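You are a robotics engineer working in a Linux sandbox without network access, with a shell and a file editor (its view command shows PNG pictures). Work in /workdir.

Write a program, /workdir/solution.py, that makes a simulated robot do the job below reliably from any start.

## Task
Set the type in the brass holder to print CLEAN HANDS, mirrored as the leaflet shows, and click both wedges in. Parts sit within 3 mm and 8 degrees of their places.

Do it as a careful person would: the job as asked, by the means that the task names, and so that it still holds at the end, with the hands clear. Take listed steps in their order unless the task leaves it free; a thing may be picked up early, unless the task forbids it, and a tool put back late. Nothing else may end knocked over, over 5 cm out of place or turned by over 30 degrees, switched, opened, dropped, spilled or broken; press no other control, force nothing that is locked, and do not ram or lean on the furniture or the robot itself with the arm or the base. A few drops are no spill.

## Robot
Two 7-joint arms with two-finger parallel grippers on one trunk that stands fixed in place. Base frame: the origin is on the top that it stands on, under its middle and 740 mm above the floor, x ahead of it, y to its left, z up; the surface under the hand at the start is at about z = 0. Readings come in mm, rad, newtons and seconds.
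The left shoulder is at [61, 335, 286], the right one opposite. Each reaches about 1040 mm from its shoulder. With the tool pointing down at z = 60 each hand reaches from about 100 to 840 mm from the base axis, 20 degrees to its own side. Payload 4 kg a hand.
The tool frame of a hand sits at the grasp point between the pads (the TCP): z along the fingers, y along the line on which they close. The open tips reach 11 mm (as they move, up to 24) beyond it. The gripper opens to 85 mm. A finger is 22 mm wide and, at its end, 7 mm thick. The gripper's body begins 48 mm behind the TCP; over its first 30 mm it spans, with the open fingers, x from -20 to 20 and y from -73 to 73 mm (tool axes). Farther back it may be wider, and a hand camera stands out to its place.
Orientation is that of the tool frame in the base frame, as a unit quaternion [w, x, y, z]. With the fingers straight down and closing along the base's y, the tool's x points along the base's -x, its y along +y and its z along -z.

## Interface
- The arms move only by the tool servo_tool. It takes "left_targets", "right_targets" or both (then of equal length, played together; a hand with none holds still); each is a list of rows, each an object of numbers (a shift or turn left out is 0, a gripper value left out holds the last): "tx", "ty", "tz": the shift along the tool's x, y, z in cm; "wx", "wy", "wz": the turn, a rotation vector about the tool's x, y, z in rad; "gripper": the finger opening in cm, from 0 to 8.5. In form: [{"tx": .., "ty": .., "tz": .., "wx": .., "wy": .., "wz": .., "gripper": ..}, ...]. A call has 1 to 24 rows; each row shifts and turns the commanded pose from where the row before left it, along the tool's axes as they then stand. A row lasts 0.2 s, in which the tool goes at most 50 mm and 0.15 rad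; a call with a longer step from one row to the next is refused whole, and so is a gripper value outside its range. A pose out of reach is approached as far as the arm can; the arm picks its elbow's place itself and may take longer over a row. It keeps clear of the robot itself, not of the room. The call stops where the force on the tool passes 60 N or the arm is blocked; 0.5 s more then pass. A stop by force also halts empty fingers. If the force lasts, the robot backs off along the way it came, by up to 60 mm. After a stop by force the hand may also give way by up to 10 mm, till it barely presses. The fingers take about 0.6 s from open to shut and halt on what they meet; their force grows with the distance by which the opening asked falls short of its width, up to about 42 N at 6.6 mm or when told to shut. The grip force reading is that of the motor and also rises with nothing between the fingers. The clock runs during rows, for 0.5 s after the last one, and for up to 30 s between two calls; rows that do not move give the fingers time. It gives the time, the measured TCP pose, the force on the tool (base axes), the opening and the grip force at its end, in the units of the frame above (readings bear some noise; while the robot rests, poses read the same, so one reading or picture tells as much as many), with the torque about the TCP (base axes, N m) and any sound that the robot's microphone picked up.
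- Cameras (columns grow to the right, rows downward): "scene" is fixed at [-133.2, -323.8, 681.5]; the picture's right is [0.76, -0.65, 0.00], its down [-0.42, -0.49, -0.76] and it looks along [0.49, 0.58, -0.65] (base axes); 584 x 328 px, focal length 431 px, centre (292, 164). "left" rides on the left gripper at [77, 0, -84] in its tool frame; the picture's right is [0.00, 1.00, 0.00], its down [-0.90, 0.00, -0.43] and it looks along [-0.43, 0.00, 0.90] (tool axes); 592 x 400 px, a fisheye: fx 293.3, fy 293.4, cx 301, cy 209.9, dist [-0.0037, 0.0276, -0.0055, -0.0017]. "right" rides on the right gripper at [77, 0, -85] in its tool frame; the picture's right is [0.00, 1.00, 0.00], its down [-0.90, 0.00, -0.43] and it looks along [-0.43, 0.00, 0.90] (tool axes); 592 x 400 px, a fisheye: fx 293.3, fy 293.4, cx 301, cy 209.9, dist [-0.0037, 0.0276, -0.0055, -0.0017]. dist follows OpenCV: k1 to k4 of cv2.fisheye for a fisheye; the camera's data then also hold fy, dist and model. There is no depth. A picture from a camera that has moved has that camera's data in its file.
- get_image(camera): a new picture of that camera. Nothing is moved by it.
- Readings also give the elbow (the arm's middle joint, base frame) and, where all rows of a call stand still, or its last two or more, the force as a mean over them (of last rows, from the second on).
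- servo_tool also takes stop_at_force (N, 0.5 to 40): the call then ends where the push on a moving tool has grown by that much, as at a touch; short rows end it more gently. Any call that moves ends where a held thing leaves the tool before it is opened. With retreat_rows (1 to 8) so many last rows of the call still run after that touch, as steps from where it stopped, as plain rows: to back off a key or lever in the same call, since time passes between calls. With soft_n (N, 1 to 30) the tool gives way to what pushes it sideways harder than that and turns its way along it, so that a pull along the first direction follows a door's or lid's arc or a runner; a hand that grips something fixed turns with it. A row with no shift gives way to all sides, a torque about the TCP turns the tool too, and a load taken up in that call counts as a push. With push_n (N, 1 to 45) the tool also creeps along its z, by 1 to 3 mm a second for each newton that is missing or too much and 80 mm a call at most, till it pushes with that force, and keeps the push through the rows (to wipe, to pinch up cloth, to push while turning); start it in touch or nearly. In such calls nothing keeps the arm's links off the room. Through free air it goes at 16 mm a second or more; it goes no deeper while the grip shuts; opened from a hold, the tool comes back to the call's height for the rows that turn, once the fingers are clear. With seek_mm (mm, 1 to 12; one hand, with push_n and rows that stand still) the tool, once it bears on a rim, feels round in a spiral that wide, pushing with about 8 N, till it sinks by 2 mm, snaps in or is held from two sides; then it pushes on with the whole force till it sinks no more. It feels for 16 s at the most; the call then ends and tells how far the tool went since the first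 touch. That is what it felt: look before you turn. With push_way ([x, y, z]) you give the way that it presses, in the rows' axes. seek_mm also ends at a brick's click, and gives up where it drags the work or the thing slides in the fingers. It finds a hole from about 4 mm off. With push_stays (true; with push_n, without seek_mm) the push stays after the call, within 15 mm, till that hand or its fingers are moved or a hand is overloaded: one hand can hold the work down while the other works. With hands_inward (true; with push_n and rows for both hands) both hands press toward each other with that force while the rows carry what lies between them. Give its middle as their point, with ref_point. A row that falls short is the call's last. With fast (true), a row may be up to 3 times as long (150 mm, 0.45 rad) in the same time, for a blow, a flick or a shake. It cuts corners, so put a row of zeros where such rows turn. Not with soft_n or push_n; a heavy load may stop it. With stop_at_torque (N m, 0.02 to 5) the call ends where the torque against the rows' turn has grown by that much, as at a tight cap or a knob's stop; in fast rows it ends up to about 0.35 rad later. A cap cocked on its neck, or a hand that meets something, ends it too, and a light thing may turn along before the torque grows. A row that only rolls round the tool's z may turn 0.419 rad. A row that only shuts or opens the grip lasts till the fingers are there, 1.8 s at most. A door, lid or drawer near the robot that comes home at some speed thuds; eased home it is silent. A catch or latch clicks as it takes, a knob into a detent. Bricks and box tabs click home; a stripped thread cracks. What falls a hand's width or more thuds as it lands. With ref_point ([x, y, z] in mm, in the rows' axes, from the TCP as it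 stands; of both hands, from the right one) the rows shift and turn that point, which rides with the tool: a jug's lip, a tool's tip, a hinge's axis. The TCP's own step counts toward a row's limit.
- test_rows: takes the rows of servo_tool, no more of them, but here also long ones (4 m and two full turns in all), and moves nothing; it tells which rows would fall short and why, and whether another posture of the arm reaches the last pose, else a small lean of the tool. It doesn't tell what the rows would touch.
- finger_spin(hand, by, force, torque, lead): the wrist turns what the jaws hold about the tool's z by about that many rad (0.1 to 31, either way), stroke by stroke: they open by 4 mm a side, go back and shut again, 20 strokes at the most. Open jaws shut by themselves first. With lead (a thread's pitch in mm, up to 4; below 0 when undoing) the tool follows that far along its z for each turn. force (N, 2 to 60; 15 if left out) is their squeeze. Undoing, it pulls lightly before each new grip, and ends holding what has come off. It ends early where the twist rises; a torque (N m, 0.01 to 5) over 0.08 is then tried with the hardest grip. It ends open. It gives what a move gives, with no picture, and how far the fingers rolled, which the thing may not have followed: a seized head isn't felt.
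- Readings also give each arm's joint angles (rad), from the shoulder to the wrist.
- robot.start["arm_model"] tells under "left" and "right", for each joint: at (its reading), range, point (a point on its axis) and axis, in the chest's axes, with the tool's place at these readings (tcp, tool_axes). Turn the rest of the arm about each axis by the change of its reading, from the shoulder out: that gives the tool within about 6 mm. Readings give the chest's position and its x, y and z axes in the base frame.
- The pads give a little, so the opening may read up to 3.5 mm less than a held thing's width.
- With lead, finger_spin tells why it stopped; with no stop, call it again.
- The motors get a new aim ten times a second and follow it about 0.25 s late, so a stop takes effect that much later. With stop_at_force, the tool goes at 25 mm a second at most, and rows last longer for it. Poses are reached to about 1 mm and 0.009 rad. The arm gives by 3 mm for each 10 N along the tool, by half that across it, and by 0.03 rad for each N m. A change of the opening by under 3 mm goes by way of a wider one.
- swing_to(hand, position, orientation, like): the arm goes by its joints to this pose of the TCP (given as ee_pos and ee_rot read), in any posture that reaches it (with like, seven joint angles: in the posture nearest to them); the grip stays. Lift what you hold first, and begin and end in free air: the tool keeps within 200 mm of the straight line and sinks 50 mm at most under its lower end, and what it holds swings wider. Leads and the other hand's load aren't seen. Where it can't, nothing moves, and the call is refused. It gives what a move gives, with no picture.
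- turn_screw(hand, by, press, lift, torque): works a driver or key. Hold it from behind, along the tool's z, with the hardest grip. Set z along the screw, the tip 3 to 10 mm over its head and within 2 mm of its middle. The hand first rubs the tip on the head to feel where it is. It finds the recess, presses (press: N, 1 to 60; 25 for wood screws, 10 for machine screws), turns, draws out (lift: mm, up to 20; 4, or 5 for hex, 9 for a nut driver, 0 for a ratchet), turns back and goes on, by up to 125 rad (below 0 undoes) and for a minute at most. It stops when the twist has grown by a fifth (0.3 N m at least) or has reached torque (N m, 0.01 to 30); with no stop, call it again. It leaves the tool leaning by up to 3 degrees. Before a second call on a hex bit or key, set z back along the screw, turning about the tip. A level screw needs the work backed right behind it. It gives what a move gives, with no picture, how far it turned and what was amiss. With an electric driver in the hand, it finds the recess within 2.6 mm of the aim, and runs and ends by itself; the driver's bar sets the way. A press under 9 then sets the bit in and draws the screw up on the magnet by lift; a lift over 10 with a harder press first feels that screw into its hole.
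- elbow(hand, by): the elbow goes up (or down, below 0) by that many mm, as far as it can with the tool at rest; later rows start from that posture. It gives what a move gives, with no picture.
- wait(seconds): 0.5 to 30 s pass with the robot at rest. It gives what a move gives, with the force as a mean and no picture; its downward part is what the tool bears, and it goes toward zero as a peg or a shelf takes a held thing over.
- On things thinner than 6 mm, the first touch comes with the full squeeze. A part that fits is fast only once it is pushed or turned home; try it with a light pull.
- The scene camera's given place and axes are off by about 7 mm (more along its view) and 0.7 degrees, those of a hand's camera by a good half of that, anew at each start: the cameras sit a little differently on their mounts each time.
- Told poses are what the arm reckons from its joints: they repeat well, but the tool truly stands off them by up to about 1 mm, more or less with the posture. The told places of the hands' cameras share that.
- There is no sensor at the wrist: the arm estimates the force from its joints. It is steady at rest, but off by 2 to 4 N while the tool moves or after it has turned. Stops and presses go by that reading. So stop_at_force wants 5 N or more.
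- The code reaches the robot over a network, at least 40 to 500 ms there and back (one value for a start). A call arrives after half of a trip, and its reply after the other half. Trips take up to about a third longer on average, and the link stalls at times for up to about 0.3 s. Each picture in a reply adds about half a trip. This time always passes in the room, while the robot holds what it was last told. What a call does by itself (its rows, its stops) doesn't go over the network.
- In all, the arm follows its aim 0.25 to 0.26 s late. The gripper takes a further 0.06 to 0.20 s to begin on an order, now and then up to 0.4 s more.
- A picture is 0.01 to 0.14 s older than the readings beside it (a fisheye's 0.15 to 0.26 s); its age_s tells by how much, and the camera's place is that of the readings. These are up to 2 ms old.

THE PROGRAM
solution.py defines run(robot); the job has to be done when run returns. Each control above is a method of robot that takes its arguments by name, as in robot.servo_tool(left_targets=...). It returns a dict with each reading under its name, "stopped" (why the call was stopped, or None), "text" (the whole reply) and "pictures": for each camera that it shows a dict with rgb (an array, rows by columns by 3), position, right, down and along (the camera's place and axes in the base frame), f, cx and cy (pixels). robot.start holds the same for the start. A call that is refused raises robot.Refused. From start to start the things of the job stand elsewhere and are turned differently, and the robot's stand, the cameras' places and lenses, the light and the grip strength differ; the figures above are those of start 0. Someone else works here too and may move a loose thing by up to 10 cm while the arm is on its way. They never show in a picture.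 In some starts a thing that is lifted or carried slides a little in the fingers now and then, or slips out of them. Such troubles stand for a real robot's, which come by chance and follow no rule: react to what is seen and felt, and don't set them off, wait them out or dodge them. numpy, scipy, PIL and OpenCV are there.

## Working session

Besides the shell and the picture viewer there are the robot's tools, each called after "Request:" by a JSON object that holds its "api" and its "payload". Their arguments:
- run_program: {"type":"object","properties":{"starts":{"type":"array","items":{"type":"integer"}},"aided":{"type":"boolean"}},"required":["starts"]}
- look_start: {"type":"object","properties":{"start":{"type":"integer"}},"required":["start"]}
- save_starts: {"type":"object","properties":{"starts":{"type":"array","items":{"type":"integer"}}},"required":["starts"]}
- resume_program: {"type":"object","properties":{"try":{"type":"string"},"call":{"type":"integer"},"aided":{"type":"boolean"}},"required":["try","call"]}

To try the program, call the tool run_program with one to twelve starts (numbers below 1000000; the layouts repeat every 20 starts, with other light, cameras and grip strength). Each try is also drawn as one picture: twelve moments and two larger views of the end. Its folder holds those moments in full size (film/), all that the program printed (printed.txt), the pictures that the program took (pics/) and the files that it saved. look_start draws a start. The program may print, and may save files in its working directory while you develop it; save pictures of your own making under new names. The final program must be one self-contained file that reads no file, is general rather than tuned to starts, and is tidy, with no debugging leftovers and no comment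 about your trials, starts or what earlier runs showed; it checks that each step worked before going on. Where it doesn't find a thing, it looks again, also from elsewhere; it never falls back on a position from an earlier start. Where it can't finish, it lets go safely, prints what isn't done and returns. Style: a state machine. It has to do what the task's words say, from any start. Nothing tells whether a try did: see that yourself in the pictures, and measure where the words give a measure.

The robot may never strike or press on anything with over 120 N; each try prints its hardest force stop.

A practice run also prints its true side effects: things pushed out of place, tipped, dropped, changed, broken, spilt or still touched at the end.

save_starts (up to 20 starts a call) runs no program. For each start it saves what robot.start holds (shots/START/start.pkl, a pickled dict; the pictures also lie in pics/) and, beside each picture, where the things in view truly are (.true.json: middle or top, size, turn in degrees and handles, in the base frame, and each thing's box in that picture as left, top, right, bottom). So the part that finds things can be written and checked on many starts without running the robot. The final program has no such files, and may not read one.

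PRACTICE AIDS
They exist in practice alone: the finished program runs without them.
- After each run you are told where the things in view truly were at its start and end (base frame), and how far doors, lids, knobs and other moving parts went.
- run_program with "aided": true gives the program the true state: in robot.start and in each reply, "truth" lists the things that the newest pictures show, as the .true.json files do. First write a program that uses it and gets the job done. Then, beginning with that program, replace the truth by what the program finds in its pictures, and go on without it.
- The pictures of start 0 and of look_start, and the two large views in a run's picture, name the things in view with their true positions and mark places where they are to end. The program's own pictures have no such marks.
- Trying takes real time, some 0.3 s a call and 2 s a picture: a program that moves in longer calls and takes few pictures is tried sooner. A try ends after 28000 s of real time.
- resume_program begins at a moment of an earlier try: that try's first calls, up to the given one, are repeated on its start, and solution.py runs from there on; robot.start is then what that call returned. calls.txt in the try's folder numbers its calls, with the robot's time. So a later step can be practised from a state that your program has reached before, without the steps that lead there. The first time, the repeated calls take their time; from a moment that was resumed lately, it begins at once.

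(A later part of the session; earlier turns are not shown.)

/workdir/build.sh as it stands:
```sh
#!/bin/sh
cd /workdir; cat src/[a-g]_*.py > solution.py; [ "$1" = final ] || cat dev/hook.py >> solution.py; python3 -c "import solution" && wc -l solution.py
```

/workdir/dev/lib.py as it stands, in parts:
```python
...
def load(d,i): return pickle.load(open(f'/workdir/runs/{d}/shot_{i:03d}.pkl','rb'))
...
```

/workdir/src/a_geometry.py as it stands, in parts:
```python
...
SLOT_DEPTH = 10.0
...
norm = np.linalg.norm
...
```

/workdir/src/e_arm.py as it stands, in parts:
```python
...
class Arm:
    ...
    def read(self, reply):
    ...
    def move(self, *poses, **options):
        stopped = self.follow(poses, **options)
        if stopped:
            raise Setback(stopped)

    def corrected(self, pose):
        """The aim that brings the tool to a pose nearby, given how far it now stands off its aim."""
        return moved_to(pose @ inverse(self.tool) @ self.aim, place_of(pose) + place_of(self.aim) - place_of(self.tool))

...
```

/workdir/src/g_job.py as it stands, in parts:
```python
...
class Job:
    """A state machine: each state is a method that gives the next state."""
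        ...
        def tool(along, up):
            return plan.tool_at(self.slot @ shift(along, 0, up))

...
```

```bash
cd /workdir; cat src/e_arm.py src/f_plan.py
```

```text
# ---------------------------------------------------------------- the arms

DOWN = turn(y=180)                      # fingers down, closing along y
UPPER_ARM, FOREARM, WRIST_TO_TCP = 421.0, 314.0, 310.0
WRIST_RANGE = (256.0, 715.0)            # the wrist's distance from the shoulder
OPEN, WIDE = 31.0, 85.0


class Setback(Exception):
    """A step did not work out; the state machine looks again and goes on from there."""


def tool_pose(place, yaw, tilt=(0.0, 0.0)):
    return shift(*place) @ turn(*tilt) @ turn(z=yaw) @ DOWN


def yaw_and_tilt(tool):
    axis = np.cross((0, 0, -1), tool[:3, 2])[:2]
    tilt = axis / max(norm(axis), 1e-9) * np.degrees(np.arccos(np.clip(-tool[2, 2], -1, 1)))
    return heading((turn(*-tilt) @ tool @ DOWN)[:3, 0]), tilt


def rows_between(start, poses, stride):
    """Servo rows that lead through the poses, none longer than stride."""
    rows = []
    for pose in poses:
        way, spin = place_of(pose) - place_of(start), rotation_vector(inverse(start) @ pose)
        count = int(max(1, np.ceil(norm(way) / stride), np.ceil(norm(spin) / (8.3 * max(1, stride / 50)))))
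        for i in range(count):
            step = (start @ turn(*spin * i / count))[:3, :3].T @ way / count
            values = np.r_[step / 10, np.radians(spin / count)].tolist()
            rows.append(dict(zip(("tx", "ty", "tz", "wx", "wy", "wz"), values)))
        start = pose
    return rows


class Arm:
    def __init__(self, robot, side):
        self.robot, self.side = robot, side
        self.sign = 1 if side == "left" else -1
        points = np.array(robot.start["arm_model"][side]["point"])
        self.shoulder = robot.start["chest position"] + np.append(points[0, :2], points[1, 2])
        self.home = tool_pose((380, self.sign * 400, 260), -90)
        self.correction = np.eye(4)     # the camera's true place on its mount
        self.sounds = ""
        self.read(robot.start)
        self.aim = self.tool            # the pose that the next rows start from

    def read(self, reply):
        w, x, y, z = reply[self.side + "_ee_rot"]
        self.tool = shift(*reply[self.side + "_ee_pos"])
        self.tool[:3, :3] = Rotation.from_quat((x, y, z, w)).as_matrix()
        self.opening = reply[self.side + "_width"]
        self.force = np.array(reply[self.side + "_wrist_force"])
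        self.joints = np.degrees(reply[self.side + "_joint angles"])
        self.sounds += reply["text"]
        return reply["stopped"]

    def servo(self, rows, **options):
        return self.read(self.robot.servo_tool(**{self.side + "_targets": rows}, **options))

    def follow(self, poses, opening=None, stride=48.0, rest=0, **options):
        """Moves through the poses; gives the reason if the arm was stopped on the way."""
        rows = rows_between(self.aim, poses, stride) + [{"tz": 0.0}] * rest
        if opening is not None and abs(opening - self.opening) > 2:
            rows[0] = dict(rows[0], gripper=opening / 10)
        for first in range(0, len(rows), 24):
            stopped = self.servo(rows[first:first + 24], **options)
            if stopped:
                self.aim = self.tool
                return stopped
        self.aim = poses[-1]
        if norm(place_of(self.tool) - place_of(self.aim)) > 7:
            self.aim = self.tool
            return "the arm fell short"
        return None

    def move(self, *poses, **options):
        stopped = self.follow(poses, **options)
        if stopped:
            raise Setback(stopped)

    def corrected(self, pose):
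        """The aim that brings the tool to a pose nearby, given how far it now stands off its aim."""
        return moved_to(pose @ inverse(self.tool) @ self.aim, place_of(pose) + place_of(self.aim) - place_of(self.tool))

    def grip(self, opening):
        self.servo([{"gripper": opening / 10}])

    def can_follow(self, poses):
        kept = poses[::-1][::-(-len(poses) // 24)][::-1]
        reply = self.robot.test_rows(**{self.side + "_targets": rows_between(self.aim, kept, 4000.0)})
        return "would fall short" not in reply["text"]

    def unfold(self):
        """Swings to the home pose, elbow up, which is the posture that all plans assume."""
        x, y, z, w = Rotation.from_matrix(self.home[:3, :3]).as_quat()
        self.read(self.robot.swing_to(hand=self.side, position=place_of(self.home).tolist(), orientation=[w, x, y, z],
                                      like=[0, 0.3, 0, 1.9, 0, 0.9, -1.57 * self.sign]))
        self.aim = self.tool

    def look(self):
        picture = self.robot.get_image(camera=self.side)["pictures"][self.side]
        return View(picture, self.tool, self.opening, self.correction)

    def wrist(self, tool):
        return place_of(tool) - WRIST_TO_TCP * tool[:3, 2] - self.shoulder

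    def posture(self, tool):
        """The wrist's bend, and its roll from -360 to 0, with the elbow up."""
        wrist = self.wrist(tool)
        distance = norm(wrist)
        along = np.clip((distance ** 2 + UPPER_ARM ** 2 - FOREARM ** 2) / (2 * distance), 0, UPPER_ARM)
        up = np.cross(np.cross(wrist, (0, 0, 1)), wrist)
        forearm = wrist - wrist * along / distance - up / norm(up) * np.sqrt(UPPER_ARM ** 2 - along ** 2)
        forearm = tool[:3, :3].T @ forearm / norm(forearm)
        return np.degrees(np.arccos(forearm[2])), heading(-forearm) % 360 - 360

    def reaches(self, tool):
        wrist = self.wrist(tool)
        if not (WRIST_RANGE[0] < norm(wrist) < WRIST_RANGE[1] and norm(wrist[:2]) > 130 and abs(heading(wrist)) < 115):
            return False
        bend, roll = self.posture(tool)
        return 15 < bend < 110 and -340 < roll < -20

    def sweep(self, start, goal):
        """Poses from start to goal on a straight line, turning the way that the wrist's roll allows."""
        (yaw, tilt), (last_yaw, last_tilt) = yaw_and_tilt(start), yaw_and_tilt(goal)
        bearing = heading(self.wrist(start))
        swing = heading(self.wrist(goal)) - bearing
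        roll = self.posture(goal)[1] - self.posture(start)[1]
        roll += wrap(last_yaw - yaw - swing - roll)
        way = place_of(goal) - place_of(start)
        count = int(max(norm(way) / 44, (abs(roll + swing) + norm(last_tilt - tilt)) / 7.5)) + 1
        poses = []
        for share in np.arange(1, count) / count:
            pose = tool_pose(place_of(start) + share * way, 0, tilt + share * (last_tilt - tilt))
            wrist = self.wrist(pose)
            needed = np.sqrt(max(WRIST_RANGE[0] ** 2 - wrist[2] ** 2, 130.0 ** 2))
            pose[:2, 3] += wrist[:2] * max(0, needed / norm(wrist[:2]) - 1)
            poses.append(pose @ turn(z=-(yaw + heading(wrist) - bearing + share * roll)))
        return poses + [goal]


# ---------------------------------------------------------------- keeping clear, and choosing grips

CRUISE = 47.0           # nothing on the bench is as high as this
GRIP_DEPTH = {"block": 11.0, "wedge": 7.5}


@functools.cache
def hand_points(opening):
    clouds = []
    for low, high in hand_boxes(opening):
        counts = np.ceil((high - low) / (5 if high[2] > -10 else 15)).astype(int) + 1
        points = grid(*map(np.linspace, low, high, counts))
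        clouds.append(points[((points == low) | (points == high)).any(1)])
    return np.vstack(clouds)


HAND_CORNERS = np.vstack([grid(*zip(low, high)) for low, high in hand_boxes(OPEN - 13)])


def lowest_point(tool):
    return carry(tool, HAND_CORNERS)[:, 2].min()


def raised(tool, height):
    return shift(z=height) @ tool


def hover(tool, load=None, spare=0.0):
    """The pose straight over this one in which the hand and its load clear all on the bench."""
    lowest = lowest_point(tool)
    if load is not None:
        lowest = min(lowest, carry(tool @ load, grid(*zip(-HALF["block"], HALF["block"])))[:, 2].min())
    return raised(tool, max(0.0, CRUISE + spare - lowest))


def holds_for(kind, pose, rest):
    """Ways (grip, opening) to hold a part now at this pose so that it can be set down in that rest, best first."""
    holds = []
    for axis, sign, pitch in itertools.product(np.argsort(np.abs(pose[2, :3]))[:2], (1, -1), span(50, 10)):
        across = sign * pose[:3, axis]
        ahead = np.cross(across, (0, 0, -1)) / norm(across[:2])
        frame = pose.copy()
        frame[:3, :3] = np.array([ahead, across, np.cross(ahead, across)]).T
        frame = inverse(pose) @ frame @ turn(y=pitch)
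        last_across, last_along = (rest @ frame)[2, 1:3]
        if abs(last_across) > 0.1 or last_along > -0.62:
            continue
        width = 2 * HALF[kind][axis]
        for depth, aside, spare in itertools.product((1, -2, -5), (0, 5, -5), (13, 8)):
            tool = frame @ shift(aside, 0, depth - tip_reach(width))
            if lowest_point(rest @ tool) > 2.2 - resting_height(kind, rest):
                cost = abs(pitch) / 10 - 4 * last_along + abs(aside) - depth / 2 - spare
                cost += 60 * abs(across[2]) + 15 * (axis == 2)
                holds.append((cost, inverse(tool), width + spare))
    return [hold[1:] for hold in sorted(holds, key=lambda hold: hold[0])]


@dataclass
class Plan:
    arm: Arm
    part: Part
    grip: np.ndarray            # the part's pose in the tool frame
    goal: np.ndarray = None     # where it is set down on the mat; None if it goes into the holder
    opening: float = OPEN

    def tool_at(self, part_pose):
        return part_pose @ inverse(self.grip)


class Planner:
    def __init__(self, scene, arms):
        self.scene, self.arms = scene, arms
        self.barred = []    # (arm, tool pose) that the arm turned out not to reach

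    def leaflet_gap(self, points):
        return (self.scene.leaflet_foot + LEAFLET_LEAN * points[:, 2] - points[:, 0]).min()

    def post_gap(self, points):
        """The distance from the robot's middle post and from the arms' pillars."""
        radius = norm(points[:, :2] - MAST[0], axis=1)
        gaps = [np.maximum(radius - MAST[1], points[:, 2] - MAST[2]), radius - 55]
        gaps += [norm(points[:, :2] - arm.shoulder[:2], axis=1) - 55 for arm in self.arms]
        return np.min(gaps)

    def clearance(self, tool, opening, beside=None):
        """The least gap between the hand and all else but the one part."""
        points = carry(tool, hand_points(opening))
        gap = min(self.leaflet_gap(points) - 3, self.post_gap(points) - 3, 12.0)
        low = points[points[:, 2] < CRUISE]
        if len(low):
            floor = np.where(self.scene.on_mat(low) > -4, MAT_TOP, 0.0)
            holder = box_distance(carry(inverse(self.scene.holder), low) + (0, 0, HOLDER_HALF[2]), HOLDER_HALF)
            gap = min(gap, 2 * (low[:, 2] - floor).min(), 2 * holder.min())
            for part, pose, half in self.scene.boxes():
                if part is not beside and norm(place_of(pose) - place_of(tool)) < 220:
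                    gap = min(gap, box_distance(carry(inverse(pose), low), half).min())
        return gap

    def reaches(self, arm, tool):
        barred = any(arm is other and norm(place_of(tool)[:2] - place_of(pose)[:2]) < 12
                     and norm(rotation_vector(inverse(pose) @ tool)) < 12 for other, pose in self.barred)
        return not barred and arm.reaches(tool) and arm.reaches(hover(tool, spare=25))

    def route(self, arm, start, goal, load=None):
        """Poses that lead from start to a goal in free air, over and round all in the way."""
        poses = [hover(start, load)]
        for pose in arm.sweep(poses[0], goal)[:-1]:
            pose = hover(pose, load)
            if self.scene.mat is not None:
                pose[0, 3] -= max(0, 8 - self.leaflet_gap(carry(pose, hand_points(OPEN))))
            for _ in range(20):
                if self.post_gap(carry(pose, hand_points(OPEN))) < 6:
                    pose[0, 3] += 5
            poses.append(pose)
        return poses[int(poses[0][2, 3] - start[2, 3] < 2):] + [goal]

    def effort(self, arm, start, goal):
        return norm(place_of(goal) - place_of(start)) / 6 + abs(arm.posture(goal)[1] - arm.posture(start)[1]) / 2

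    def to_slot(self, part, slot, arms):
        """The best plan that takes a standing part straight into its place, or None."""
        if not (part.standing and part.name):
            return None
        half = HALF[part.kind]
        # The pads stand back from the side that will meet the neighbour in the row.
        reach = shift(12.4 - half[0], 0, half[2] - GRIP_DEPTH[part.kind] + tip_reach(18))
        plans = []
        flips = (0, 180) if part.name in SAME_UPSIDE_DOWN else (0,)
        for arm, flip, yaw, opening in itertools.product(arms, flips, (0, 180), (OPEN, 26.0)):
            turned = Part(part.kind, part.pose @ turn(z=flip), part.name)
            plan = Plan(arm, turned, inverse(reach @ turn(z=yaw) @ DOWN), opening=opening)
            pick, put = plan.tool_at(turned.pose), plan.tool_at(slot)
            if self.reaches(arm, pick) and self.reaches(arm, put) and self.post_gap(carry(put, hand_points(OPEN))) > 0:
                gap = self.clearance(pick, opening, part)
                cost = self.effort(arm, arm.aim, pick) + self.effort(arm, pick, put) - 25 * min(gap, 7) - 8 * opening
                if gap > 2.5:
                    plans.append((cost, len(plans), plan))
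        return min(plans)[-1] if plans else None

    def free_spots(self, part):
        """Roomy places on the mat from which a part is easily taken to the holder, the nearest first."""
        scene = self.scene
        spots = carry(scene.mat, grid(span(scene.mat_half[0], 20), span(scene.mat_half[1], 20), [0]))
        gaps = [scene.on_mat(spots) + 10, scene.off_holder(spots), scene.leaflet_foot - spots[:, 0] - 20,
                norm(spots[:, :2] - MAST[0], axis=1) - 180]
        gaps += [norm(spots[:, :2] - other.place[:2], axis=1) - 8 for other in scene.loose if other is not part]
        room = np.min(gaps, 0)
        handy = np.zeros(len(spots), bool)
        for arm in self.arms:
            distance = norm(np.vstack([spots, place_of(scene.holder)])[:, :2] - arm.shoulder[:2], axis=1)
            easy = (distance > 290) & (distance < 660)
            handy |= easy[:-1] & easy[-1]
        cost = norm(spots - part.place, axis=1) - 4 * np.minimum(room, 60)
        chosen = []
        for i in np.argsort(cost):
            if handy[i] and room[i] > 36 and all(norm(spots[i] - other) > 35 for other in chosen):
                chosen.append(spots[i])
        return chosen[:24]

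    def takes(self, part, pose, holds, arms):
        """Plans for those of the holds in which an arm can take the part at that pose."""
        for grip, opening in holds:
            tool = pose @ inverse(grip)
            able = sorted((arm for arm in arms if arm.reaches(tool)), key=lambda arm: self.effort(arm, arm.aim, tool))
            if able and self.clearance(tool, opening, part) > 3.5:
                yield from (Plan(arm, part, grip, opening=opening) for arm in able if self.reaches(arm, tool))

    def with_goal(self, plan, rest, spots):
        """Completes a plan with a spot and yaw at which the part can be set down, and taken up again."""
        arm, part = plan.arm, plan.part
        start = plan.tool_at(part.pose)
        lying = abs(rest[2, 2]) < 0.5
        uprights = holds_for(part.kind, rest, RESTS[0])[:6] if lying else []
        for spot in spots:
            goals = raised(poses_round(spot, 0, 1, np.arange(0, 360, 20)) @ rest, resting_height(part.kind, rest))
            goals = [goal for goal in goals if arm.reaches(plan.tool_at(goal))]
            for goal in sorted(goals, key=lambda goal: self.effort(arm, start, plan.tool_at(goal))):
                tool = plan.tool_at(goal)
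                if lying and not any(self.takes(part, goal, uprights, [arm])):
                    continue
                if self.clearance(tool, plan.opening, part) > 4 and self.reaches(arm, tool):
                    return replace(plan, goal=goal)
        return None

    def to_mat(self, part, arms):
        """A plan that sets the part down on a free spot, as near to upright as one move can get it."""
        spots = self.free_spots(part)
        for rest in (RESTS[0], RESTS[1], RESTS[2], inverse(RESTS[1]), inverse(RESTS[2]), RESTS[3]):
            for plan in itertools.islice(self.takes(part, part.pose, holds_for(part.kind, part.pose, rest), arms), 6):
                plan = self.with_goal(plan, rest, spots)
                if plan:
                    return plan
        return None

    def viewpoints(self, arm, place, height, count):
        """Up to count poses, from well apart, in which the arm's camera sees the place."""
        usable = []
        for yaw in np.arange(0, 360, 30):
            for back, lean in itertools.product((10, 45), ((0, 0), (0, 15), (0, -15), (15, 0), (-15, 0))):
                tool = hover(tool_pose(np.append(place[:2], 20), yaw, lean) @ shift(-back, 0, -height))
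                if self.reaches(arm, tool) and self.clearance(tool, OPEN) > 6:
                    usable.append((arm.posture(tool)[1], tool))
                    break
        now = arm.posture(arm.aim)[1]
        chosen = []
        for roll, tool in sorted(usable, key=lambda entry: abs(entry[0] - now)):
            if all(abs(wrap(roll - other)) > 80 for other, _ in chosen):
                chosen.append((roll, tool))
        chosen = sorted(chosen[:count], key=lambda entry: entry[0])
        if chosen and abs(chosen[-1][0] - now) < abs(chosen[0][0] - now):
            chosen.reverse()
        return [tool for _, tool in chosen]
```

```bash
cd /workdir; cat src/g_job.py dev/hook.py dev/lib.py dev/vm.py
```

```text
# ---------------------------------------------------------------- the job

@dataclass
class Seat:
    name: str
    pose: np.ndarray    # in the holder's frame, with the row pushed up to the plain end

    @property
    def kind(self):
        return "wedge" if self.name == "wedge" else "block"


def seats():
    pitch = 2 * HALF["block"][0]
    for names, y in zip(ROWS, SLOT_Y):
        for i, name in enumerate(names[:-1]):
            yield Seat(name, shift(-SLOT_HALF[0] + (i + 0.5) * pitch, y, HALF["block"][2] - SLOT_DEPTH))
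        yield Seat("wedge", shift(pitch * len(names[:-1]) / 2, y, HALF["wedge"][2] - SLOT_DEPTH))


class Job:
    """A state machine: each state is a method that gives the next state."""

    def __init__(self, robot):
        self.robot = robot
        self.arms = [Arm(robot, "left"), Arm(robot, "right")]
        self.arm = self.arms[0]     # the one at work; the other waits at home
        self.scene = Scene()
        self.planner = Planner(self.scene, self.arms)
        self.seats = list(seats())
        self.part = None            # the part being fetched
        self.plan = None
        self.holding = False
        self.searches = 0

    def run(self):
        state = self.begin
        while state:
            try:
                state = state()
            except Setback as setback:
                print("Setback:", setback)
                return

    # ------------------------------------------------------------ helpers

    @property
    def seat(self):
        return self.seats[len(self.scene.seated)]

    @property
    def slot(self):
        return self.scene.holder @ self.seat.pose

    def use(self, arm):
        if arm is not self.arm:
            self.travel(self.arm.home)
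            self.arm = arm

    def travel(self, goal, **options):
        arm = self.arm
        poses = self.planner.route(arm, arm.aim, goal, self.plan.grip if self.holding else None)
        if not arm.can_follow(poses):
            self.planner.barred.append((arm, goal))
            raise Setback("a pose is out of reach")
        arm.move(*poses, **options)

    def look_from(self, tool, opening=None):
        self.travel(tool, opening=opening, rest=1)
        return self.arm.look()

    def look_round(self, place, height, count):
        return [self.look_from(tool, None if self.holding else OPEN)
                for tool in self.planner.viewpoints(self.arm, place, height, count)]

    def sweep_bench(self, offset):
        views = []
        for arm, ys in zip(self.arms, ((460, 310, 160), (10, -140, -290))):
            self.use(arm)
            for i, y in enumerate(ys):
                for x in (410, 240)[::1 - 2 * (i % 2)]:
                    views.append((arm, self.look_from(tool_pose((x, y - 60 + offset, 175), -90), WIDE)))
        return views

    # ------------------------------------------------------------ states

    def begin(self):
        for arm in self.arms:
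            arm.unfold()
        return self.survey

    def survey(self):
        taken = self.sweep_bench(0)
        views = [view for _, view in taken]
        if not (self.scene.find_mat(views) and self.scene.find_holder(views)):
            raise Setback("the holder is not to be seen")
        for arm in self.arms[::-1]:
            self.use(arm)
            self.calibrate_camera()
        for arm, view in taken:
            view.correct(arm.correction)
        self.scene.find_mat(views)
        self.scene.scan(views)
        return self.choose

    def calibrate_camera(self):
        scene, arm = self.scene, self.arm
        middle = np.append(scene.holder[:2, 3], 80)
        views = []
        for yaw, aside in ((-90, (0, 30)), (-180, (25, -25)), (-180, (25, 25)), (-270, (0, -30))):
            tools = [tool_pose(middle + (*aside, 0), yaw, lean) @ shift(-77)
                     for lean in ((0, 0), (0, 10), (10 * arm.sign, 10), (15 * arm.sign, 20))]
            views += [self.look_from(tool, WIDE) for tool in [t for t in tools if arm.reaches(t)][:1]]
        correction, holder, match = calibrate(views, scene.holder)
        if match < 0.55:
            raise Setback("the holder is not where it was seen")
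        arm.correction, scene.holder = correction, holder
        for view in views:
            view.correct(correction)
        scene.orient_holder(views)

    def choose(self):
        """Picks the part to fetch next."""
        if len(self.scene.seated) == len(self.seats):
            return self.finish
        loose = self.scene.loose
        named = [part for part in loose if part.name == self.seat.name]
        unread = [part for part in loose if part.name is None]
        if not named + unread:
            raise Setback("missing " + self.seat.name)
        self.part = min(named or unread, key=lambda part: (part.failures, not part.standing,
                                                            norm(part.place - place_of(self.arm.aim))))
        self.plan = self.planner.to_slot(self.part, self.slot, self.arms)
        return self.approach if self.plan else self.examine

    def approach(self):
        """Looks at a standing part from over its grip, and aims the grip by that picture."""
        part, plan = self.part, self.plan
        self.use(plan.arm)
        view = self.look_from(hover(plan.tool_at(plan.part.pose), spare=6), OPEN)
        if not self.scene.remeasure(part, view):
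            self.scene.loose.remove(part)
            self.scene.scan(self.look_round(part.place, 130, 2))
            return self.choose
        self.scene.scan([view], 200)
        self.plan = self.planner.to_slot(part, self.slot, [self.arm]) if part.name == self.seat.name else None
        return self.grasp if self.plan else self.choose

    def examine(self):
        """Looks from several sides at a part that can't go straight into the holder."""
        scene, part = self.scene, self.part
        plan = self.planner.to_mat(part, self.arms)
        self.use(plan.arm if plan else min(self.arms, key=lambda arm: abs(norm(part.place - arm.shoulder) - 520)))
        views = self.look_round(part.place, 55, 3)
        scene.loose.remove(part)
        scene.scan(views, 220)
        found = min(scene.loose, key=lambda other: norm(other.place - part.place))
        if norm(found.place - part.place) > 20:
            return self.choose
        found.closely_seen, found.failures = True, part.failures
        if found.name not in (None, self.seat.name) or self.planner.to_slot(found, self.slot, self.arms):
            return self.choose
        self.part, self.plan = found, self.planner.to_mat(found, [self.arm]) or self.planner.to_mat(found, self.arms)
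        if not self.plan:
            raise Setback("no grip")
        self.use(self.plan.arm)
        return self.grasp

    def grasp(self):
        arm, plan = self.arm, self.plan
        tool = plan.tool_at(plan.part.pose)
        over = hover(tool)
        if norm(rotation_vector(inverse(arm.aim) @ over)) > 10 or norm((over - arm.aim)[:2, 3]) > 10:
            self.travel(over, opening=plan.opening)
        arm.move(raised(tool, 16), opening=plan.opening, stride=12)
        arm.move(arm.corrected(tool), stride=4, stop_at_force=8)
        arm.grip(0)
        width = 2 * np.abs(plan.grip[1, :3]) @ HALF[plan.part.kind]
        if not width - 3.5 < arm.opening < width + 1.5:
            raise Setback("the fingers did not get the part")
        plan.grip = moved_to(plan.grip, place_of(inverse(arm.tool) @ plan.part.pose) * (1, 0, 1))
        self.scene.loose.remove(self.part)
        self.holding = True
        arm.move(hover(arm.aim, plan.grip), stride=15)
        return self.bring if plan.goal is None else self.set_down

    def set_down(self):
        """Sets the held part down on the mat."""
        arm, plan = self.arm, self.plan
        tool = plan.tool_at(plan.goal)
        self.travel(hover(tool, plan.grip))
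        arm.move(raised(tool, 5), stride=12)
        arm.follow([arm.corrected(raised(tool, -1.5))], stride=1.2, stop_at_force=5)
        self.let_go(plan.opening)
        self.scene.loose.append(Part(plan.part.kind, plan.goal, plan.part.name, failures=self.part.failures))
        return self.choose

    def let_go(self, opening):
        self.arm.grip(opening)
        self.holding = False
        self.arm.move(hover(self.arm.aim), stride=10)

    def bring(self):
        """Carries the part over its place, and measures both the holder and the part in the fingers."""
        plan = self.plan
        view = self.look_from(hover(plan.tool_at(self.slot), plan.grip))
        if not self.scene.track_holder([view]):
            raise Setback("the holder has moved")
        plan.grip, match = measure_held(view, plan.part, plan.grip)
        return self.insert

    def insert(self):
        arm, plan, seat = self.arm, self.plan, self.seat
        lead = 0.0 if seat.kind == "wedge" else 1.5

        def tool(along, up):
            return plan.tool_at(self.slot @ shift(along, 0, up))

        arm.move(tool(lead, 26), tool(lead, SLOT_DEPTH + 3), stride=6, stop_at_force=8)
        arm.move(arm.corrected(tool(lead, 3)), stride=1.5, stop_at_force=6)
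        if seat.kind == "wedge":
            return self.lock
        arm.move(arm.corrected(tool(-0.2, 0.3)), stride=1.5)
        self.let_go(26)
        return self.verify

    def lock(self):
        arm, plan = self.arm, self.plan
        arm.follow([arm.corrected(plan.tool_at(raised(self.slot, -1)))], stride=1)
        for push in (8, 16, 26):
            arm.servo([{"tz": 0.0}] * 5, push_n=push)
        arm.aim = arm.tool
        self.let_go(26)
        return self.verify

    def verify(self):
        arm, seat, scene = self.arm, self.seat, self.scene
        view = self.look_from(raised(arm.aim @ shift(-25), 8))
        scene.track_holder([view])
        part = Part(seat.kind, self.slot, seat.name)
        ok = scene.remeasure(part, view)
        part.pose = inverse(scene.holder) @ part.pose
        print(seat.name, ok, part.name, round(part.match, 2), np.round(part.place - place_of(seat.pose), 1))
        scene.seated.append(part)
        return self.choose

    def finish(self):
        self.travel(self.arm.home)


def run(robot):
    Job(robot).run()


import pickle as _pk, time as _tm
np.set_printoptions(suppress=True,linewidth=200)
_n=[0]; _truth=[None]; _job=[None]
def _show(T): return np.round(np.r_[place_of(T),rotation_vector(T)],1)
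def _name(t):
    n=t['name'].split()
    return 'heart' if n[0]=='heart' else 'wedge' if n[1]=='wedge' else 'holder' if 'holder' in n else 'mat' if 'mat' in n else n[1].upper()
def _look(self):
    rep=self.robot.get_image(camera=self.side); pic=rep['pictures'][self.side]; _truth[0]=rep.get('truth'); j=_job[0]
    _pk.dump(dict(pic=pic,tool=self.tool,opening=self.opening,corr=self.correction,cam=self.side,truth=rep.get('truth'),tag=j._state,holder=j.scene.holder,mat=(j.scene.mat,j.scene.mat_half),
      loose=[(p.kind,p.pose,p.name) for p in j.scene.loose],seated=[(p.kind,p.pose,p.name) for p in j.scene.seated],
      plan=j.plan and (j.plan.part.kind,j.plan.part.name,j.plan.grip,j.plan.part.pose),holding=j.holding),open(f'v_{_n[0]:03d}.pkl','wb'))
    print('    pic',_n[0],self.side,j._state); _n[0]+=1
    return View(pic,self.tool,self.opening,self.correction)
Arm.look=_look
_read=Arm.read
def _rd(self,reply):
    r=_read(self,reply); self._t=reply['time']
    extra=[l for l in reply['text'].split('\n') if l.strip() and not l.startswith(('left_','right_','time','chest','truth','left joints','right joints'))]
    if extra and reply['time']>0: print('    !!',self.side,reply['time'],' | '.join(extra)[:330])
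    return r
Arm.read=_rd
_follow=Arm.follow
def _fl(self,poses,**k):
    r=_follow(self,poses,**k); g=poses[-1]
    print('    mv',self.side[0],round(self._t,1),place_of(g).round(1),'e',(place_of(self.tool)-place_of(g)).round(1),rotation_vector(self.tool@inverse(g)).round(1),'F',self.force.round(),'w',self.opening,*(('j',self.joints.round().astype(int),np.round(self.posture(self.tool))) if len(poses)>2 else ()))
    return r
Arm.follow=_fl
_can=Arm.can_follow
def _cf(self,poses):
    r=_can(self,poses)
    if not r:
        kept = poses[::-1][::-(-len(poses) // 24)][::-1]
        print('    TEST',self.side,_show(self.aim),_show(poses[-1]),self.joints.round(),self.robot.test_rows(**{self.side + "_targets": rows_between(self.aim, kept, 4000.0)})['text'][:600])
    return r
Arm.can_follow=_cf
_mh=measure_held
def measure_held(view,part,grip):
    r=_mh(view,part,grip); d=r[0]@inverse(grip)
    print('    held d',(place_of(r[0])-place_of(grip)).round(2),rotation_vector(d).round(1),'match',round(r[1],2),'holder',_show(_job[0].scene.holder)); _near(place_of(view.tool@r[0]))
    return r
def _near(p):
    if _truth[0]:
        t=min(_truth[0],key=lambda t:norm(p-t['centre'])); print('      truth',_name(t),t['centre'],t['yaw'],t['tilt'],'est-true',(p-t['centre']).round(1))
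def _wrap(nm):
    f=getattr(Job,nm)
    def g(self,*a):
        _job[0]=self; self._state=nm; p=self.part; t=_tm.process_time()
        print('STATE',nm,round(self.arm._t),len(self.scene.seated),p and (p.name,p.place.round().tolist()))
        r=f(self,*a); t=_tm.process_time()-t
        if t>3: print('    cpu',round(t,1))
        if nm in('survey','search'):
            print('    mat',_show(self.scene.mat),self.scene.mat_half.round(),'holder',_show(self.scene.holder),[_show(a.correction) for a in self.arms])
            print('    loose',[(p.name,p.place.round().astype(int).tolist(),round(p.match,2)) for p in self.scene.loose])
        if nm in('approach','examine') and self.part: print('    part',self.part.name,_show(self.part.pose),round(self.part.match,2)); _near(self.part.place)
        return r
    g.__name__=nm; setattr(Job,nm,g)
for _s in ('begin survey choose approach examine grasp set_down bring insert lock verify finish search recover inspect give_up press put_aside find_holder').split():
    if hasattr(Job,_s): _wrap(_s)
import sys,pickle,time,glob
for f in sorted(glob.glob('/workdir/src/[a-g]*.py')): exec(compile(open(f).read(),f,'exec'))
def q2T(p,q):
    T=np.eye(4); T[:3,:3]=Rotation.from_quat([q[1],q[2],q[3],q[0]]).as_matrix(); T[:3,3]=p; return T
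def load(d,i): return pickle.load(open(f'/workdir/runs/{d}/shot_{i:03d}.pkl','rb'))
def view(d,i,corr=np.eye(4)):
    s=load(d,i); h=s['cam']; v=View(s['pic'],q2T(s[h+'_ee_pos'],s[h+'_ee_rot']),s[h+'_width'],corr); v.rgb=s['pic']['rgb']; v.truth=s.get('truth'); v.s=s; return v
def draw(v,items,centre=None,r=45,S=300,text=''):
    if centre is None: im=v.rgb.copy(); k=S/592; o=np.zeros(2); im=cv2.resize(im,None,fx=k,fy=k,interpolation=cv2.INTER_CUBIC)
    else:
        o=np.round(v.project(np.array(centre,float)))-r; k=S/(2*r)
        im=cv2.warpAffine(v.rgb,np.float32([[1,0,-o[0]],[0,1,-o[1]]]),(2*r,2*r))
        im=np.clip(im.astype(float)*230/max(1,np.percentile(im,99)),0,255).astype(np.uint8); im=cv2.resize(im,(S,S),interpolation=cv2.INTER_CUBIC)
    im=im[:,:,::-1].copy()
    for kind,T in items:
        o_=OUTLINES[kind]; eye=carry(inverse(T),place_of(v.eye)[None])[0]
        for P,F in zip(o_.points,o_.faces):
            if (F@(eye-P[3])).max()>0:
                for u in (v.project(carry(T,P))-o+.5)*k-.5: cv2.circle(im,tuple(np.round(u*16).astype(int)),16,(0,255,255),-1,cv2.LINE_AA,4)
    cv2.putText(im,text,(3,14),0,.45,(255,255,255),1); return im
def sheet(ims,cols,name='/tmp/a.png'):
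    ims=list(ims)
    while len(ims)%cols: ims.append(ims[0]*0)
    cv2.imwrite(name,np.vstack([np.hstack(ims[i:i+cols]) for i in range(0,len(ims),cols)]))
def show(T): return np.round(np.r_[place_of(T),rotation_vector(T)],2)
np.set_printoptions(suppress=True,linewidth=200)
def name(t):
    n=t['name'].split()
    return 'heart' if n[0]=='heart' else 'wedge' if n[1]=='wedge' else 'holder' if 'holder' in n else n[1].upper()
def compare(parts,truth):
    seen=set()
    for p in parts:
        t=min(truth,key=lambda t:norm(p.place[:2]-t['centre'][:2])); d=p.place-t['centre']; seen.add(id(t))
        dy=wrap(heading(p.pose[:3,0])-t['yaw']); dy=(dy+90)%180-90 if p.name in SAME_UPSIDE_DOWN else dy
        bad=norm(d)>4 or (p.standing and (p.name!=name(t) or abs(dy)>6)) or p.standing!=(t['tilt']<10)
        print('  ','BAD' if bad else '   ',p.name,name(t),p.place.round(),d.round(1),round(dy,1) if p.standing else 'lying',t['tilt'],round(p.match,2))
    for t in truth:
        if id(t) not in seen: print('   MISSED',t)
def vload(d,i,corr=None):
    s=pickle.load(open(f'/workdir/runs/{d}/v_{i:03d}.pkl','rb')); v=View(s['pic'],s['tool'],s['opening'],s['corr'] if corr is None else corr); v.rgb=s['pic']['rgb']; v.s=s; v.truth=s['truth']; return v
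def vscene(v):
    S=Scene(); s=v.s; S.mat,S.mat_half=s['mat']; S.holder=s['holder']; S.loose=[Part(*a) for a in s['loose']]; S.seated=[Part(*a) for a in s['seated']]; return S
from lib import *
d=sys.argv[1]; ims=[]
for i in map(int,sys.argv[2].split(',')):
    v=vload(d,i); s=v.s; it=[]
    if len(sys.argv)>5:
        it=[(k,T) for k,T,n in s['loose']]+[(k,s['holder']@T) for k,T,n in s['seated']]+([('holder',s['holder'])] if s['holder'] is not None else [])
        if s['holding']: it.append((s['plan'][0],v.tool@s['plan'][2]))
    ims.append(draw(v,it,S=int(592*float(sys.argv[4])),text=f"{i} {s['cam']} {s['tag']}"))
sheet(ims,int(sys.argv[3]))
```

```bash
cd /workdir; cut -c1-260 runs/007_start0/printed.txt | tail -60; cat runs/007_start0/calls.txt | tail -20 | cut -c1-200
```

```text
    pic 2 left survey
    mv l 17.1 [410. 250. 175.] e [ 1.1 -0.1 -0.5] [0.2 0.  0.3] F [-2. -1. -1.] w 85.0 j [   1   18  -15  113    6   50 -109] [ 49. -77.]
    pic 3 left survey
    mv l 19.6 [410. 100. 175.] e [ 0.3 -0.1 -0.6] [ 0.2 -0.1 -0.2] F [-1. -1.  0.] w 85.0 j [  21   25  -17  103    9   54 -132] [ 53. -56.]
    pic 4 left survey
    mv l 22.1 [240. 100. 175.] e [-0.2  0.1 -0.9] [ 0.2  0.  -0.2] F [-1. -1. -2.] w 85.0 j [  33   10  -21  124    5   47 -148] [ 46. -38.]
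    pic 5 left survey
    mv l 25.9 [380. 400. 260.] e [ 0.7 -1.1 -0.6] [0.3 0.  0.2] F [-2. -2. -0.] w 85.0 j [ -6   6   7 110  -1  64 -77] [  64. -102.]
    mv r 29.2 [410. -50. 175.] e [ 1.4  0.9 -0.4] [-0.1 -0.2 -0.3] F [-0. -4.  1.] w 85.0 j [ 31  27 -11  97   6  56  45] [  56. -129.]
    pic 6 right survey
    mv r 31.7 [240. -50. 175.] e [ 0.7  0.7 -0.6] [-0.2 -0.3 -0.3] F [-0. -3.  0.] w 85.0 j [ 44  15 -16 118   6  48  26] [  48. -148.]
    pic 7 right survey
    mv r 34.2 [ 240. -200.  175.] e [ 0.3  0.9 -0.7] [ 0.  -0.3 -0.2] F [-1. -4.  0.] w 85.0 j [ 26   0 -10 135   0  45  54] [  45. -127.]
    pic 8 right survey
    mv r 36.7 [ 410. -200.  175.] e [ 1.8  0.1 -0.2] [-0.1  0.1 -0.3] F [-2. -3.  1.] w 85.0 j [ 17  19  -5 111   2  50  68] [  51. -111.]
    pic 9 right survey
    mv r 39.2 [ 410. -350.  175.] e [0.3 0.2 0.2] [ 0.1 -0.1 -0.3] F [-1. -4.  1.] w 85.0 j [ -4  16  -1 115   0  49  93] [ 49. -87.]
    pic 10 right survey
    mv r 41.8 [ 240. -350.  175.] e [ 0.6  0.7 -1.2] [ 0.  -0.3 -0.2] F [ 0. -4.  2.] w 85.0 j [ -7  -6  -1 141   0  45  97] [ 45. -84.]
    pic 11 right survey
    mv r 46.1 [306.  89.  80.] e [2.5 1.  0.1] [-0.2 -0.2 -0.2] F [ 0. -5. -1.] w 85.0 j [ 52  40 -12  95  11  46  21] [  45. -150.]
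    pic 12 right survey
    mv r 50.4 [254. 111.  80.] e [ 2.   0.7 -0.1] [ 0.2 -0.2 -0.3] F [-1. -5.  1.] w 85.0 j [ 75  39  14  98 -12  45 -56] [  44. -247.]
    pic 13 right survey
    mv r 52.5 [254. 161.  80.] e [ 2.5  0.8 -0.6] [ 0.1 -0.1 -0.3] F [ 0. -6.  1.] w 85.0
    pic 14 right survey
    mv r 56.8 [306. 183.  80.] e [ 2.7  0.6 -0.1] [-0.  -0.3 -0. ] F [-1. -5.  2.] w 85.0 j [  83   52   37   78  -32   61 -131] [  55. -335.]
    pic 15 right survey
    mv r 68.1 [ 380. -400.  260.] e [ 0.5 -0.4 -0.1] [ 0.2 -0.3 -0.2] F [-1. -3. -0.] w 85.0 j [  7   6  22 110  -3  64 106] [ 64. -77.]
    mv l 72.0 [302.9  87.6  80. ] e [ 0.7 -0.2 -0.6] [ 0.1 -0.2 -0.3] F [-2. -2. -1.] w 85.0 j [  39   27   -7  124    7   30 -141] [ 29. -45.]
    pic 16 left survey
    mv l 76.3 [250.9 109.6  80. ] e [ 0.4  0.4 -0.2] [ 0.  -0.1  0.1] F [-2. -3. -1.] w 85.0 j [ 23  27 -34 132  31  29 -82] [  25. -131.]
    pic 17 left survey
    mv l 78.3 [250.9 159.6  80. ] e [ 0.2  0.2 -0.4] [ 0.  -0.1  0.1] F [-2. -0. -1.] w 85.0
    pic 18 left survey
    mv l 82.5 [302.9 181.6  80. ] e [ 0.8 -0.4 -0.4] [-0.1  0.2 -0. ] F [-2. -0. -1.] w 85.0 j [-11  36 -58 133  52  39   3] [  24. -239.]
    pic 19 left survey
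    cpu 16.2
    mat [358.5 136.    6.    0.    0.   90. ] [399. 169.] holder [304.1 135.2  22.    0.    0.  -89.6] [array([-3.2,  2.6, -3.9, -0.1,  0.2, -0.1]), array([-3.7,  2.3, -5.1,  0. ,  0.4, -0.1])]
    loose [('A', [416, 58, 18], 0.83), ('N', [419, -84, 18], 0.87), ('E', [411, 378, 18], 0.78), ('Y', [398, 5, 18], 0.83), ('S', [234, 190, 18], 0.86), ('wedge', [254, -83, 16], 0.82), ('wedge', [459, 199, 16], 0.85), ('H', [172, 50, 12], 0.81), ('L', [368, 1
STATE choose 82 0 None
STATE approach 82 0 ('heart', [500.0, -4.0, 18.0])
    mv l 96.8 [496.6  -6.5  76.9] e [ 0.8 -0.9 -0.7] [ 0.1  0.1 -0.2] F [-0. -0. -0.] w 30.8 j [  8  64 -64  80  58  72  66] [  53. -285.]
    pic 20 left approach
    part heart [ 499.9   -2.9   18.    -0.    -0.  -143.8] 0.91
      truth heart [499.0, -5.0, 18.0] -143.0 0 est-true [0.9 2.1 0. ]
STATE grasp 97 0 ('heart', [500.0, -3.0, 18.0])
    mv l 98.5 [496.3  -5.5  58.9] e [ 0.9  0.4 -0.3] [0.1 0.  0.1] F [-0.  0. -1.] w 30.8
    mv l 100.0 [495.4  -5.9  43.3] e [1.5 0.1 0. ] [0.2 0.1 0.1] F [ 0. -0.  2.] w 30.8
    mv l 103.5 [495.4  -5.9  84.1] e [ 1.   0.3 -1.2] [0.2 0.1 0.2] F [ 1. -2.  1.] w 17.8
STATE bring 104 0 ('heart', [500.0, -3.0, 18.0])
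    mv l 106.5 [323.9 178.3  84.1] e [ 0.3 -0.  -1.3] [ 0.1 -0.1  0.3] F [-0. -2.  0.] w 17.8 j [-12  37 -59 129  52  42   6] [  27. -239.]
    pic 21 left bring
    held d [-0.26  0.01  0.35] [-0.   1.5 -0.2] match 1.16 holder [304.3 135.1  22.4   0.    0.  -89.7]
      truth heart [324.0, 181.0, 58.0] -90.0 0 est-true [ 0.2  1.7 -0.6]
STATE insert 106 0 ('heart', [500.0, -3.0, 18.0])
    mv l 108.8 [324.1 175.7  62.7] e [ 0.4  0.6 -0.9] [-0.1 -0.1  0.1] F [-0.  2. -0.] w 17.8
    !! left 110.8 stopped in row 6 (left hand): the force on the tool changed by as much as was asked; the commanded pose now lies on the row's line, as far along as the tool got
    mv l 110.8 [323.7 175.2  53.6] e [0.8 0.  3.9] [-0.2 -0.1  0.1] F [-1. -1. -2.] w 17.8
Setback: stopped in row 6 (left hand): the force on the tool changed by as much as was asked; the commanded pose now lies on the row's line, as far along as the tool got
60 76.3 s servo_tool
61 76.5 s get_image
62 77.0 s test_rows
63 78.3 s servo_tool
64 78.6 s get_image
65 79.1 s test_rows
66 82.5 s servo_tool
67 82.8 s get_image
68 94.4 s test_rows
69 96.8 s servo_tool
70 97.0 s get_image
71 98.5 s servo_tool
72 100.0 s servo_tool
73 101.4 s servo_tool
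74 103.5 s servo_tool
75 103.8 s test_rows
76 106.5 s servo_tool
77 106.8 s get_image
78 108.8 s servo_tool
79 110.8 s servo_tool
```

View /workdir/start0/pics/000_scene.png

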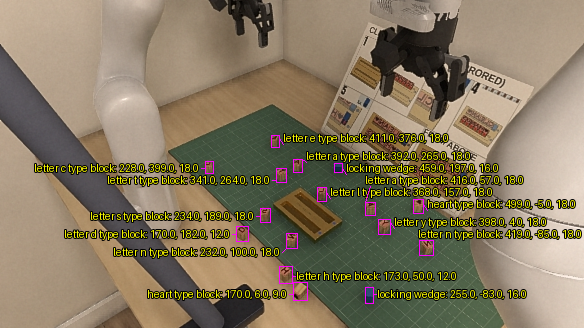

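```bash
cd /workdir; python3 - <<'EOF'
import re
p='src/e_arm.py'; s=open(p).read()
s=s.replace('''    def grip(self, opening):''','''    def settle(self, pose):
        """Creeps till the tool stands right at a pose nearby; the joints stick over small steps."""
        for _ in range(6):
            if norm((self.tool - pose)[:2, 3]) > 0.25:
                self.move(self.corrected(pose))

    def grip(self, opening):''')
open(p,'w').write(s)
p='src/g_job.py'; s=open(p).read()
s=s.replace('''        arm.move(tool(lead, 26), tool(lead, SLOT_DEPTH + 3), stride=6, stop_at_force=8)
        arm.move(arm.corrected(tool(lead, 3)), stride=1.5, stop_at_force=6)
''','''        arm.move(tool(lead, 26), tool(lead, SLOT_DEPTH + 8), stride=6, stop_at_force=8)
        arm.move(arm.corrected(tool(lead, SLOT_DEPTH + 3)), stride=2.5, stop_at_force=8)
        arm.settle(tool(lead, SLOT_DEPTH + 3))
        arm.move(arm.corrected(tool(lead, 3)), stride=1.5, stop_at_force=14)
''')
s=s.replace('''        state = self.begin
        while state:''','''        state = self.first
        while state:''')
s=s.replace('''        self.searches = 0
''','''        self.searches = 0
        self.first = self.begin
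''')
open(p,'w').write(s)
p='dev/hook.py'; s=open(p).read()
s=s.replace('''        print('STATE',nm,''','''        _save(self,nm); print('STATE',nm,'call',_calls[0],'t',''')
s+='''
import os as _os
_calls=[0]
class _Robot:
    def __init__(s,r): s._r=r; s.start=r.start; s.Refused=r.Refused
    def __getattr__(s,k):
        f=getattr(s._r,k)
        def g(*a,**kw):
            _calls[0]+=1; return f(*a,**kw)
        return g
class _P(_pk.Pickler):
    def persistent_id(s,o):
        if isinstance(o,_Robot): return 'robot'
        if isinstance(o,type) and globals().get(o.__name__) is o and o.__name__ in('Job','Arm','Scene','Planner','Plan','Part','Seat'): return o.__name__
        if isinstance(o,View) or callable(o) and hasattr(o,'__self__') and isinstance(o.__self__,Job): return 'none'
def _save(job,nm):
    with open(f'job_{_calls[0]:04d}.pkl','wb') as f: _P(f).dump((job,nm))
def run(robot):
    r=_Robot(robot); txt=open('/workdir/dev/resume.txt').read().split() if _os.path.exists('/workdir/dev/resume.txt') else []
    if txt and robot.start['time']>0:
        class U(_pk.Unpickler):
            def persistent_load(s,k): return r if k=='robot' else None if k=='none' else globals()[k]
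        job,nm=U(open(f'/workdir/runs/{txt[0]}/job_{int(txt[1]):04d}.pkl','rb')).load(); _calls[0]=int(txt[1]); _job[0]=job
        if len(txt)>2: exec(open('/workdir/dev/'+txt[2]).read(),globals(),dict(job=job,robot=r)); 
        if len(txt)>3: nm=txt[3]
        if nm!='stop': job.first=getattr(job,nm); job.run()
    else: Job(r).run()
'''
open(p,'w').write(s)
EOF
./build.sh; head -3 runs/007_start0/calls.txt
```

```text
1376 solution.py
1 4.2 s swing_to
2 7.6 s swing_to
3 7.9 s test_rows
```

Request:
{"api": "run_program", "payload": {"starts": [1], "aided": true}}

```text
start 1: the program ran to its end; ended at 228 s after 164 calls; force stops 0; side effects: type is still touched; picture: runs/008_start1/film.png
truly, at the start (base frame, mm): heart type block middle [473.0, 35.0, 18.0], turned 10.0 degrees; letter n type block middle [225.0, -3.0, 18.0], turned -171.0 degrees; letter a type block middle [437.0, 218.0, 18.0], turned 74.0 degrees; letter e type block middle [258.0, 159.0, 18.0], turned -70.0 degrees; letter l type block middle [414.0, 265.0, 18.0], turned 170.0 degrees; letter c type block middle [211.0, 250.0, 18.0], turned 27.0 degrees; letter s type block middle [365.0, 42.0, 18.0], turned 178.0 degrees; letter d type block middle [498.0, 88.0, 18.0], turned -57.0 degrees; letter n type block middle [294.0, 166.0, 18.0], turned 151.0 degrees; letter a type block middle [423.0, -63.0, 18.0], turned -48.0 degrees; letter h type block middle [431.0, -205.0, 18.0], turned 130.0 degrees; heart type block middle [251.0, 234.0, 18.0], turned 175.0 degrees; locking wedge middle [477.0, 134.0, 16.0], turned 58.0 degrees; locking wedge middle [217.0, 182.0, 16.0], turned 84.0 degrees; letter y type block middle [398.0, -96.0, 18.0], turned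 -87.0 degrees; letter t type block middle [341.0, 164.0, 18.0], turned -90.0 degrees
truly, at the end (base frame, mm): heart type block middle [473.0, 35.0, 18.0], turned 10.0 degrees; letter n type block middle [225.0, -3.0, 18.0], turned -171.0 degrees; letter a type block middle [324.0, 48.0, 24.0], turned -90.0 degrees; letter e type block middle [325.0, 33.0, 46.0], turned -90.0 degrees; letter l type block middle [414.0, 265.0, 18.0], turned 170.0 degrees; letter c type block middle [211.0, 250.0, 18.0], turned 27.0 degrees; letter s type block middle [365.0, 42.0, 18.0], turned 178.0 degrees; letter d type block middle [498.0, 88.0, 18.0], turned -57.0 degrees; letter n type block middle [324.0, 64.0, 24.0], turned 90.0 degrees; letter a type block middle [423.0, -63.0, 18.0], turned -48.0 degrees; letter h type block middle [431.0, -205.0, 18.0], turned 130.0 degrees; heart type block middle [324.0, 81.0, 24.0], turned -90.0 degrees; locking wedge middle [477.0, 134.0, 16.0], turned 58.0 degrees; locking wedge middle [217.0, 182.0, 16.0], turned 84.0 degrees; brass type holder middle [304.0, 34.0, 14.0], turned -90.0 degrees; green work mat middle [359.0, 34.0, 3.0], turned -90.0 degrees
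.   44.3  61.1] e [ 3.  -0.7  1.1] [-0.2 -0.2  0.1] F [ 2. -0. -1.] w 17.9
    mv l 197.3 [321.   44.   60.9] e [ 2.9 -0.7  1.2] [-0.1 -0.4  0.3] F [ 1. -2. -0.] w 17.9
    mv l 199.4 [321.1  43.9  50.7] e [ 2.8 -0.3  1.3] [-0.5  0.   0.5] F [ 2.  1. -0.] w 17.9
    mv l 200.9 [321.2  45.3  48. ] e [ 2.5 -1.2  1.3] [-0.4 -0.2  0.1] F [1. 0. 1.] w 17.9
    mv l 204.2 [321.2  45.3  71.1] e [ 2.4 -0.5  1. ] [-0.4 -0.2  0.1] F [-0.  3.  1.] w 26.0
STATE verify call 146 t 204 2 ('A', [437.0, 217.0, 18.0])
    mv l 205.5 [321.6  70.3  79.3] e [ 1.6 -1.2  0.6] [-0.5 -0.2  0.1] F [-2.  0. -0.] w 26.0
    pic 28 left verify
A True A 0.91 [1.  0.2 0. ]
STATE choose call 149 t 206 3 ('A', [437.0, 217.0, 18.0])
STATE approach call 149 t 206 3 ('E', [259.0, 159.0, 18.0])
    mv l 212.9 [380. 400. 260.] e [-1.   0.1 -0.5] [-0.2 -0.4  0.3] F [ 1.  1. -0.] w 26.0 j [-55  10 -48 109   8  65 -86] [  64. -103.]
    mv r 216.9 [260.2 154.6  76.9] e [0.4 0.8 1.8] [0.2 0.1 0.1] F [1. 2. 0.] w 30.8 j [ 80  44  22  89 -20  51  58] [  49. -138.]
    pic 29 right approach
    part E [258.7 158.4  18.    0.    0.  -70.3] 0.83
      truth E [258.0, 159.0, 18.0] -70.0 0 est-true [ 0.7 -0.6  0. ]
STATE grasp call 155 t 217 3 ('E', [259.0, 158.0, 18.0])
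    mv r 218.5 [260.2 154.3  58.9] e [ 0.5 -0.   2. ] [ 0.2  0.1 -0.2] F [2. 1. 1.] w 30.8
    mv r 220.2 [259.7 154.3  41. ] e [0.8 0.7 2.5] [0.1 0.1 0. ] F [-0.  0.  1.] w 30.8
    mv r 222.9 [259.7 154.3  84. ] e [ 0.5 -0.2  2.7] [0.1 0.1 0. ] F [-0.  0.  1.] w 17.9
STATE bring call 159 t 223 3 ('E', [259.0, 158.0, 18.0])
    mv r 224.9 [324.5  28.6  84. ] e [ 0.2 -0.3  2.4] [ 0.1 -0.4  0. ] F [-1.  1.  0.] w 17.9 j [ 72  36  27 105 -23  44  58] [  41. -144.]
    pic 30 right bring
    held d [0.34 0.41 0.29] [ 0.1 -0.8 -0.1] match 1.08 holder [304.3  34.8  22.1   0.    0.  -89.8]
      truth E [325.0, 34.0, 62.0] -90.0 1 est-true [ 0.3 -1.2 -0.9]
STATE insert call 162 t 225 3 ('E', [259.0, 158.0, 18.0])
    mv r 226.9 [323.9  27.6  67.3] e [ 0.7 -0.5  3.3] [ 0.3 -0.3  0. ] F [-0. -1.  2.] w 17.9
    !! right 228.3 stopped in row 4 (right hand): the force on the tool changed by as much as was asked; the commanded pose now lies on the row's line, as far along as the tool got
    mv r 228.3 [323.2  28.2  59.1] e [ 1.9 -0.2 11.6] [ 0.3 -0.1  0.1] F [-1. -0.  1.] w 17.9
Setback: stopped in row 4 (right hand): the force on the tool changed by as much as was asked; the commanded pose now lies on the row's line, as far along as the tool got
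```

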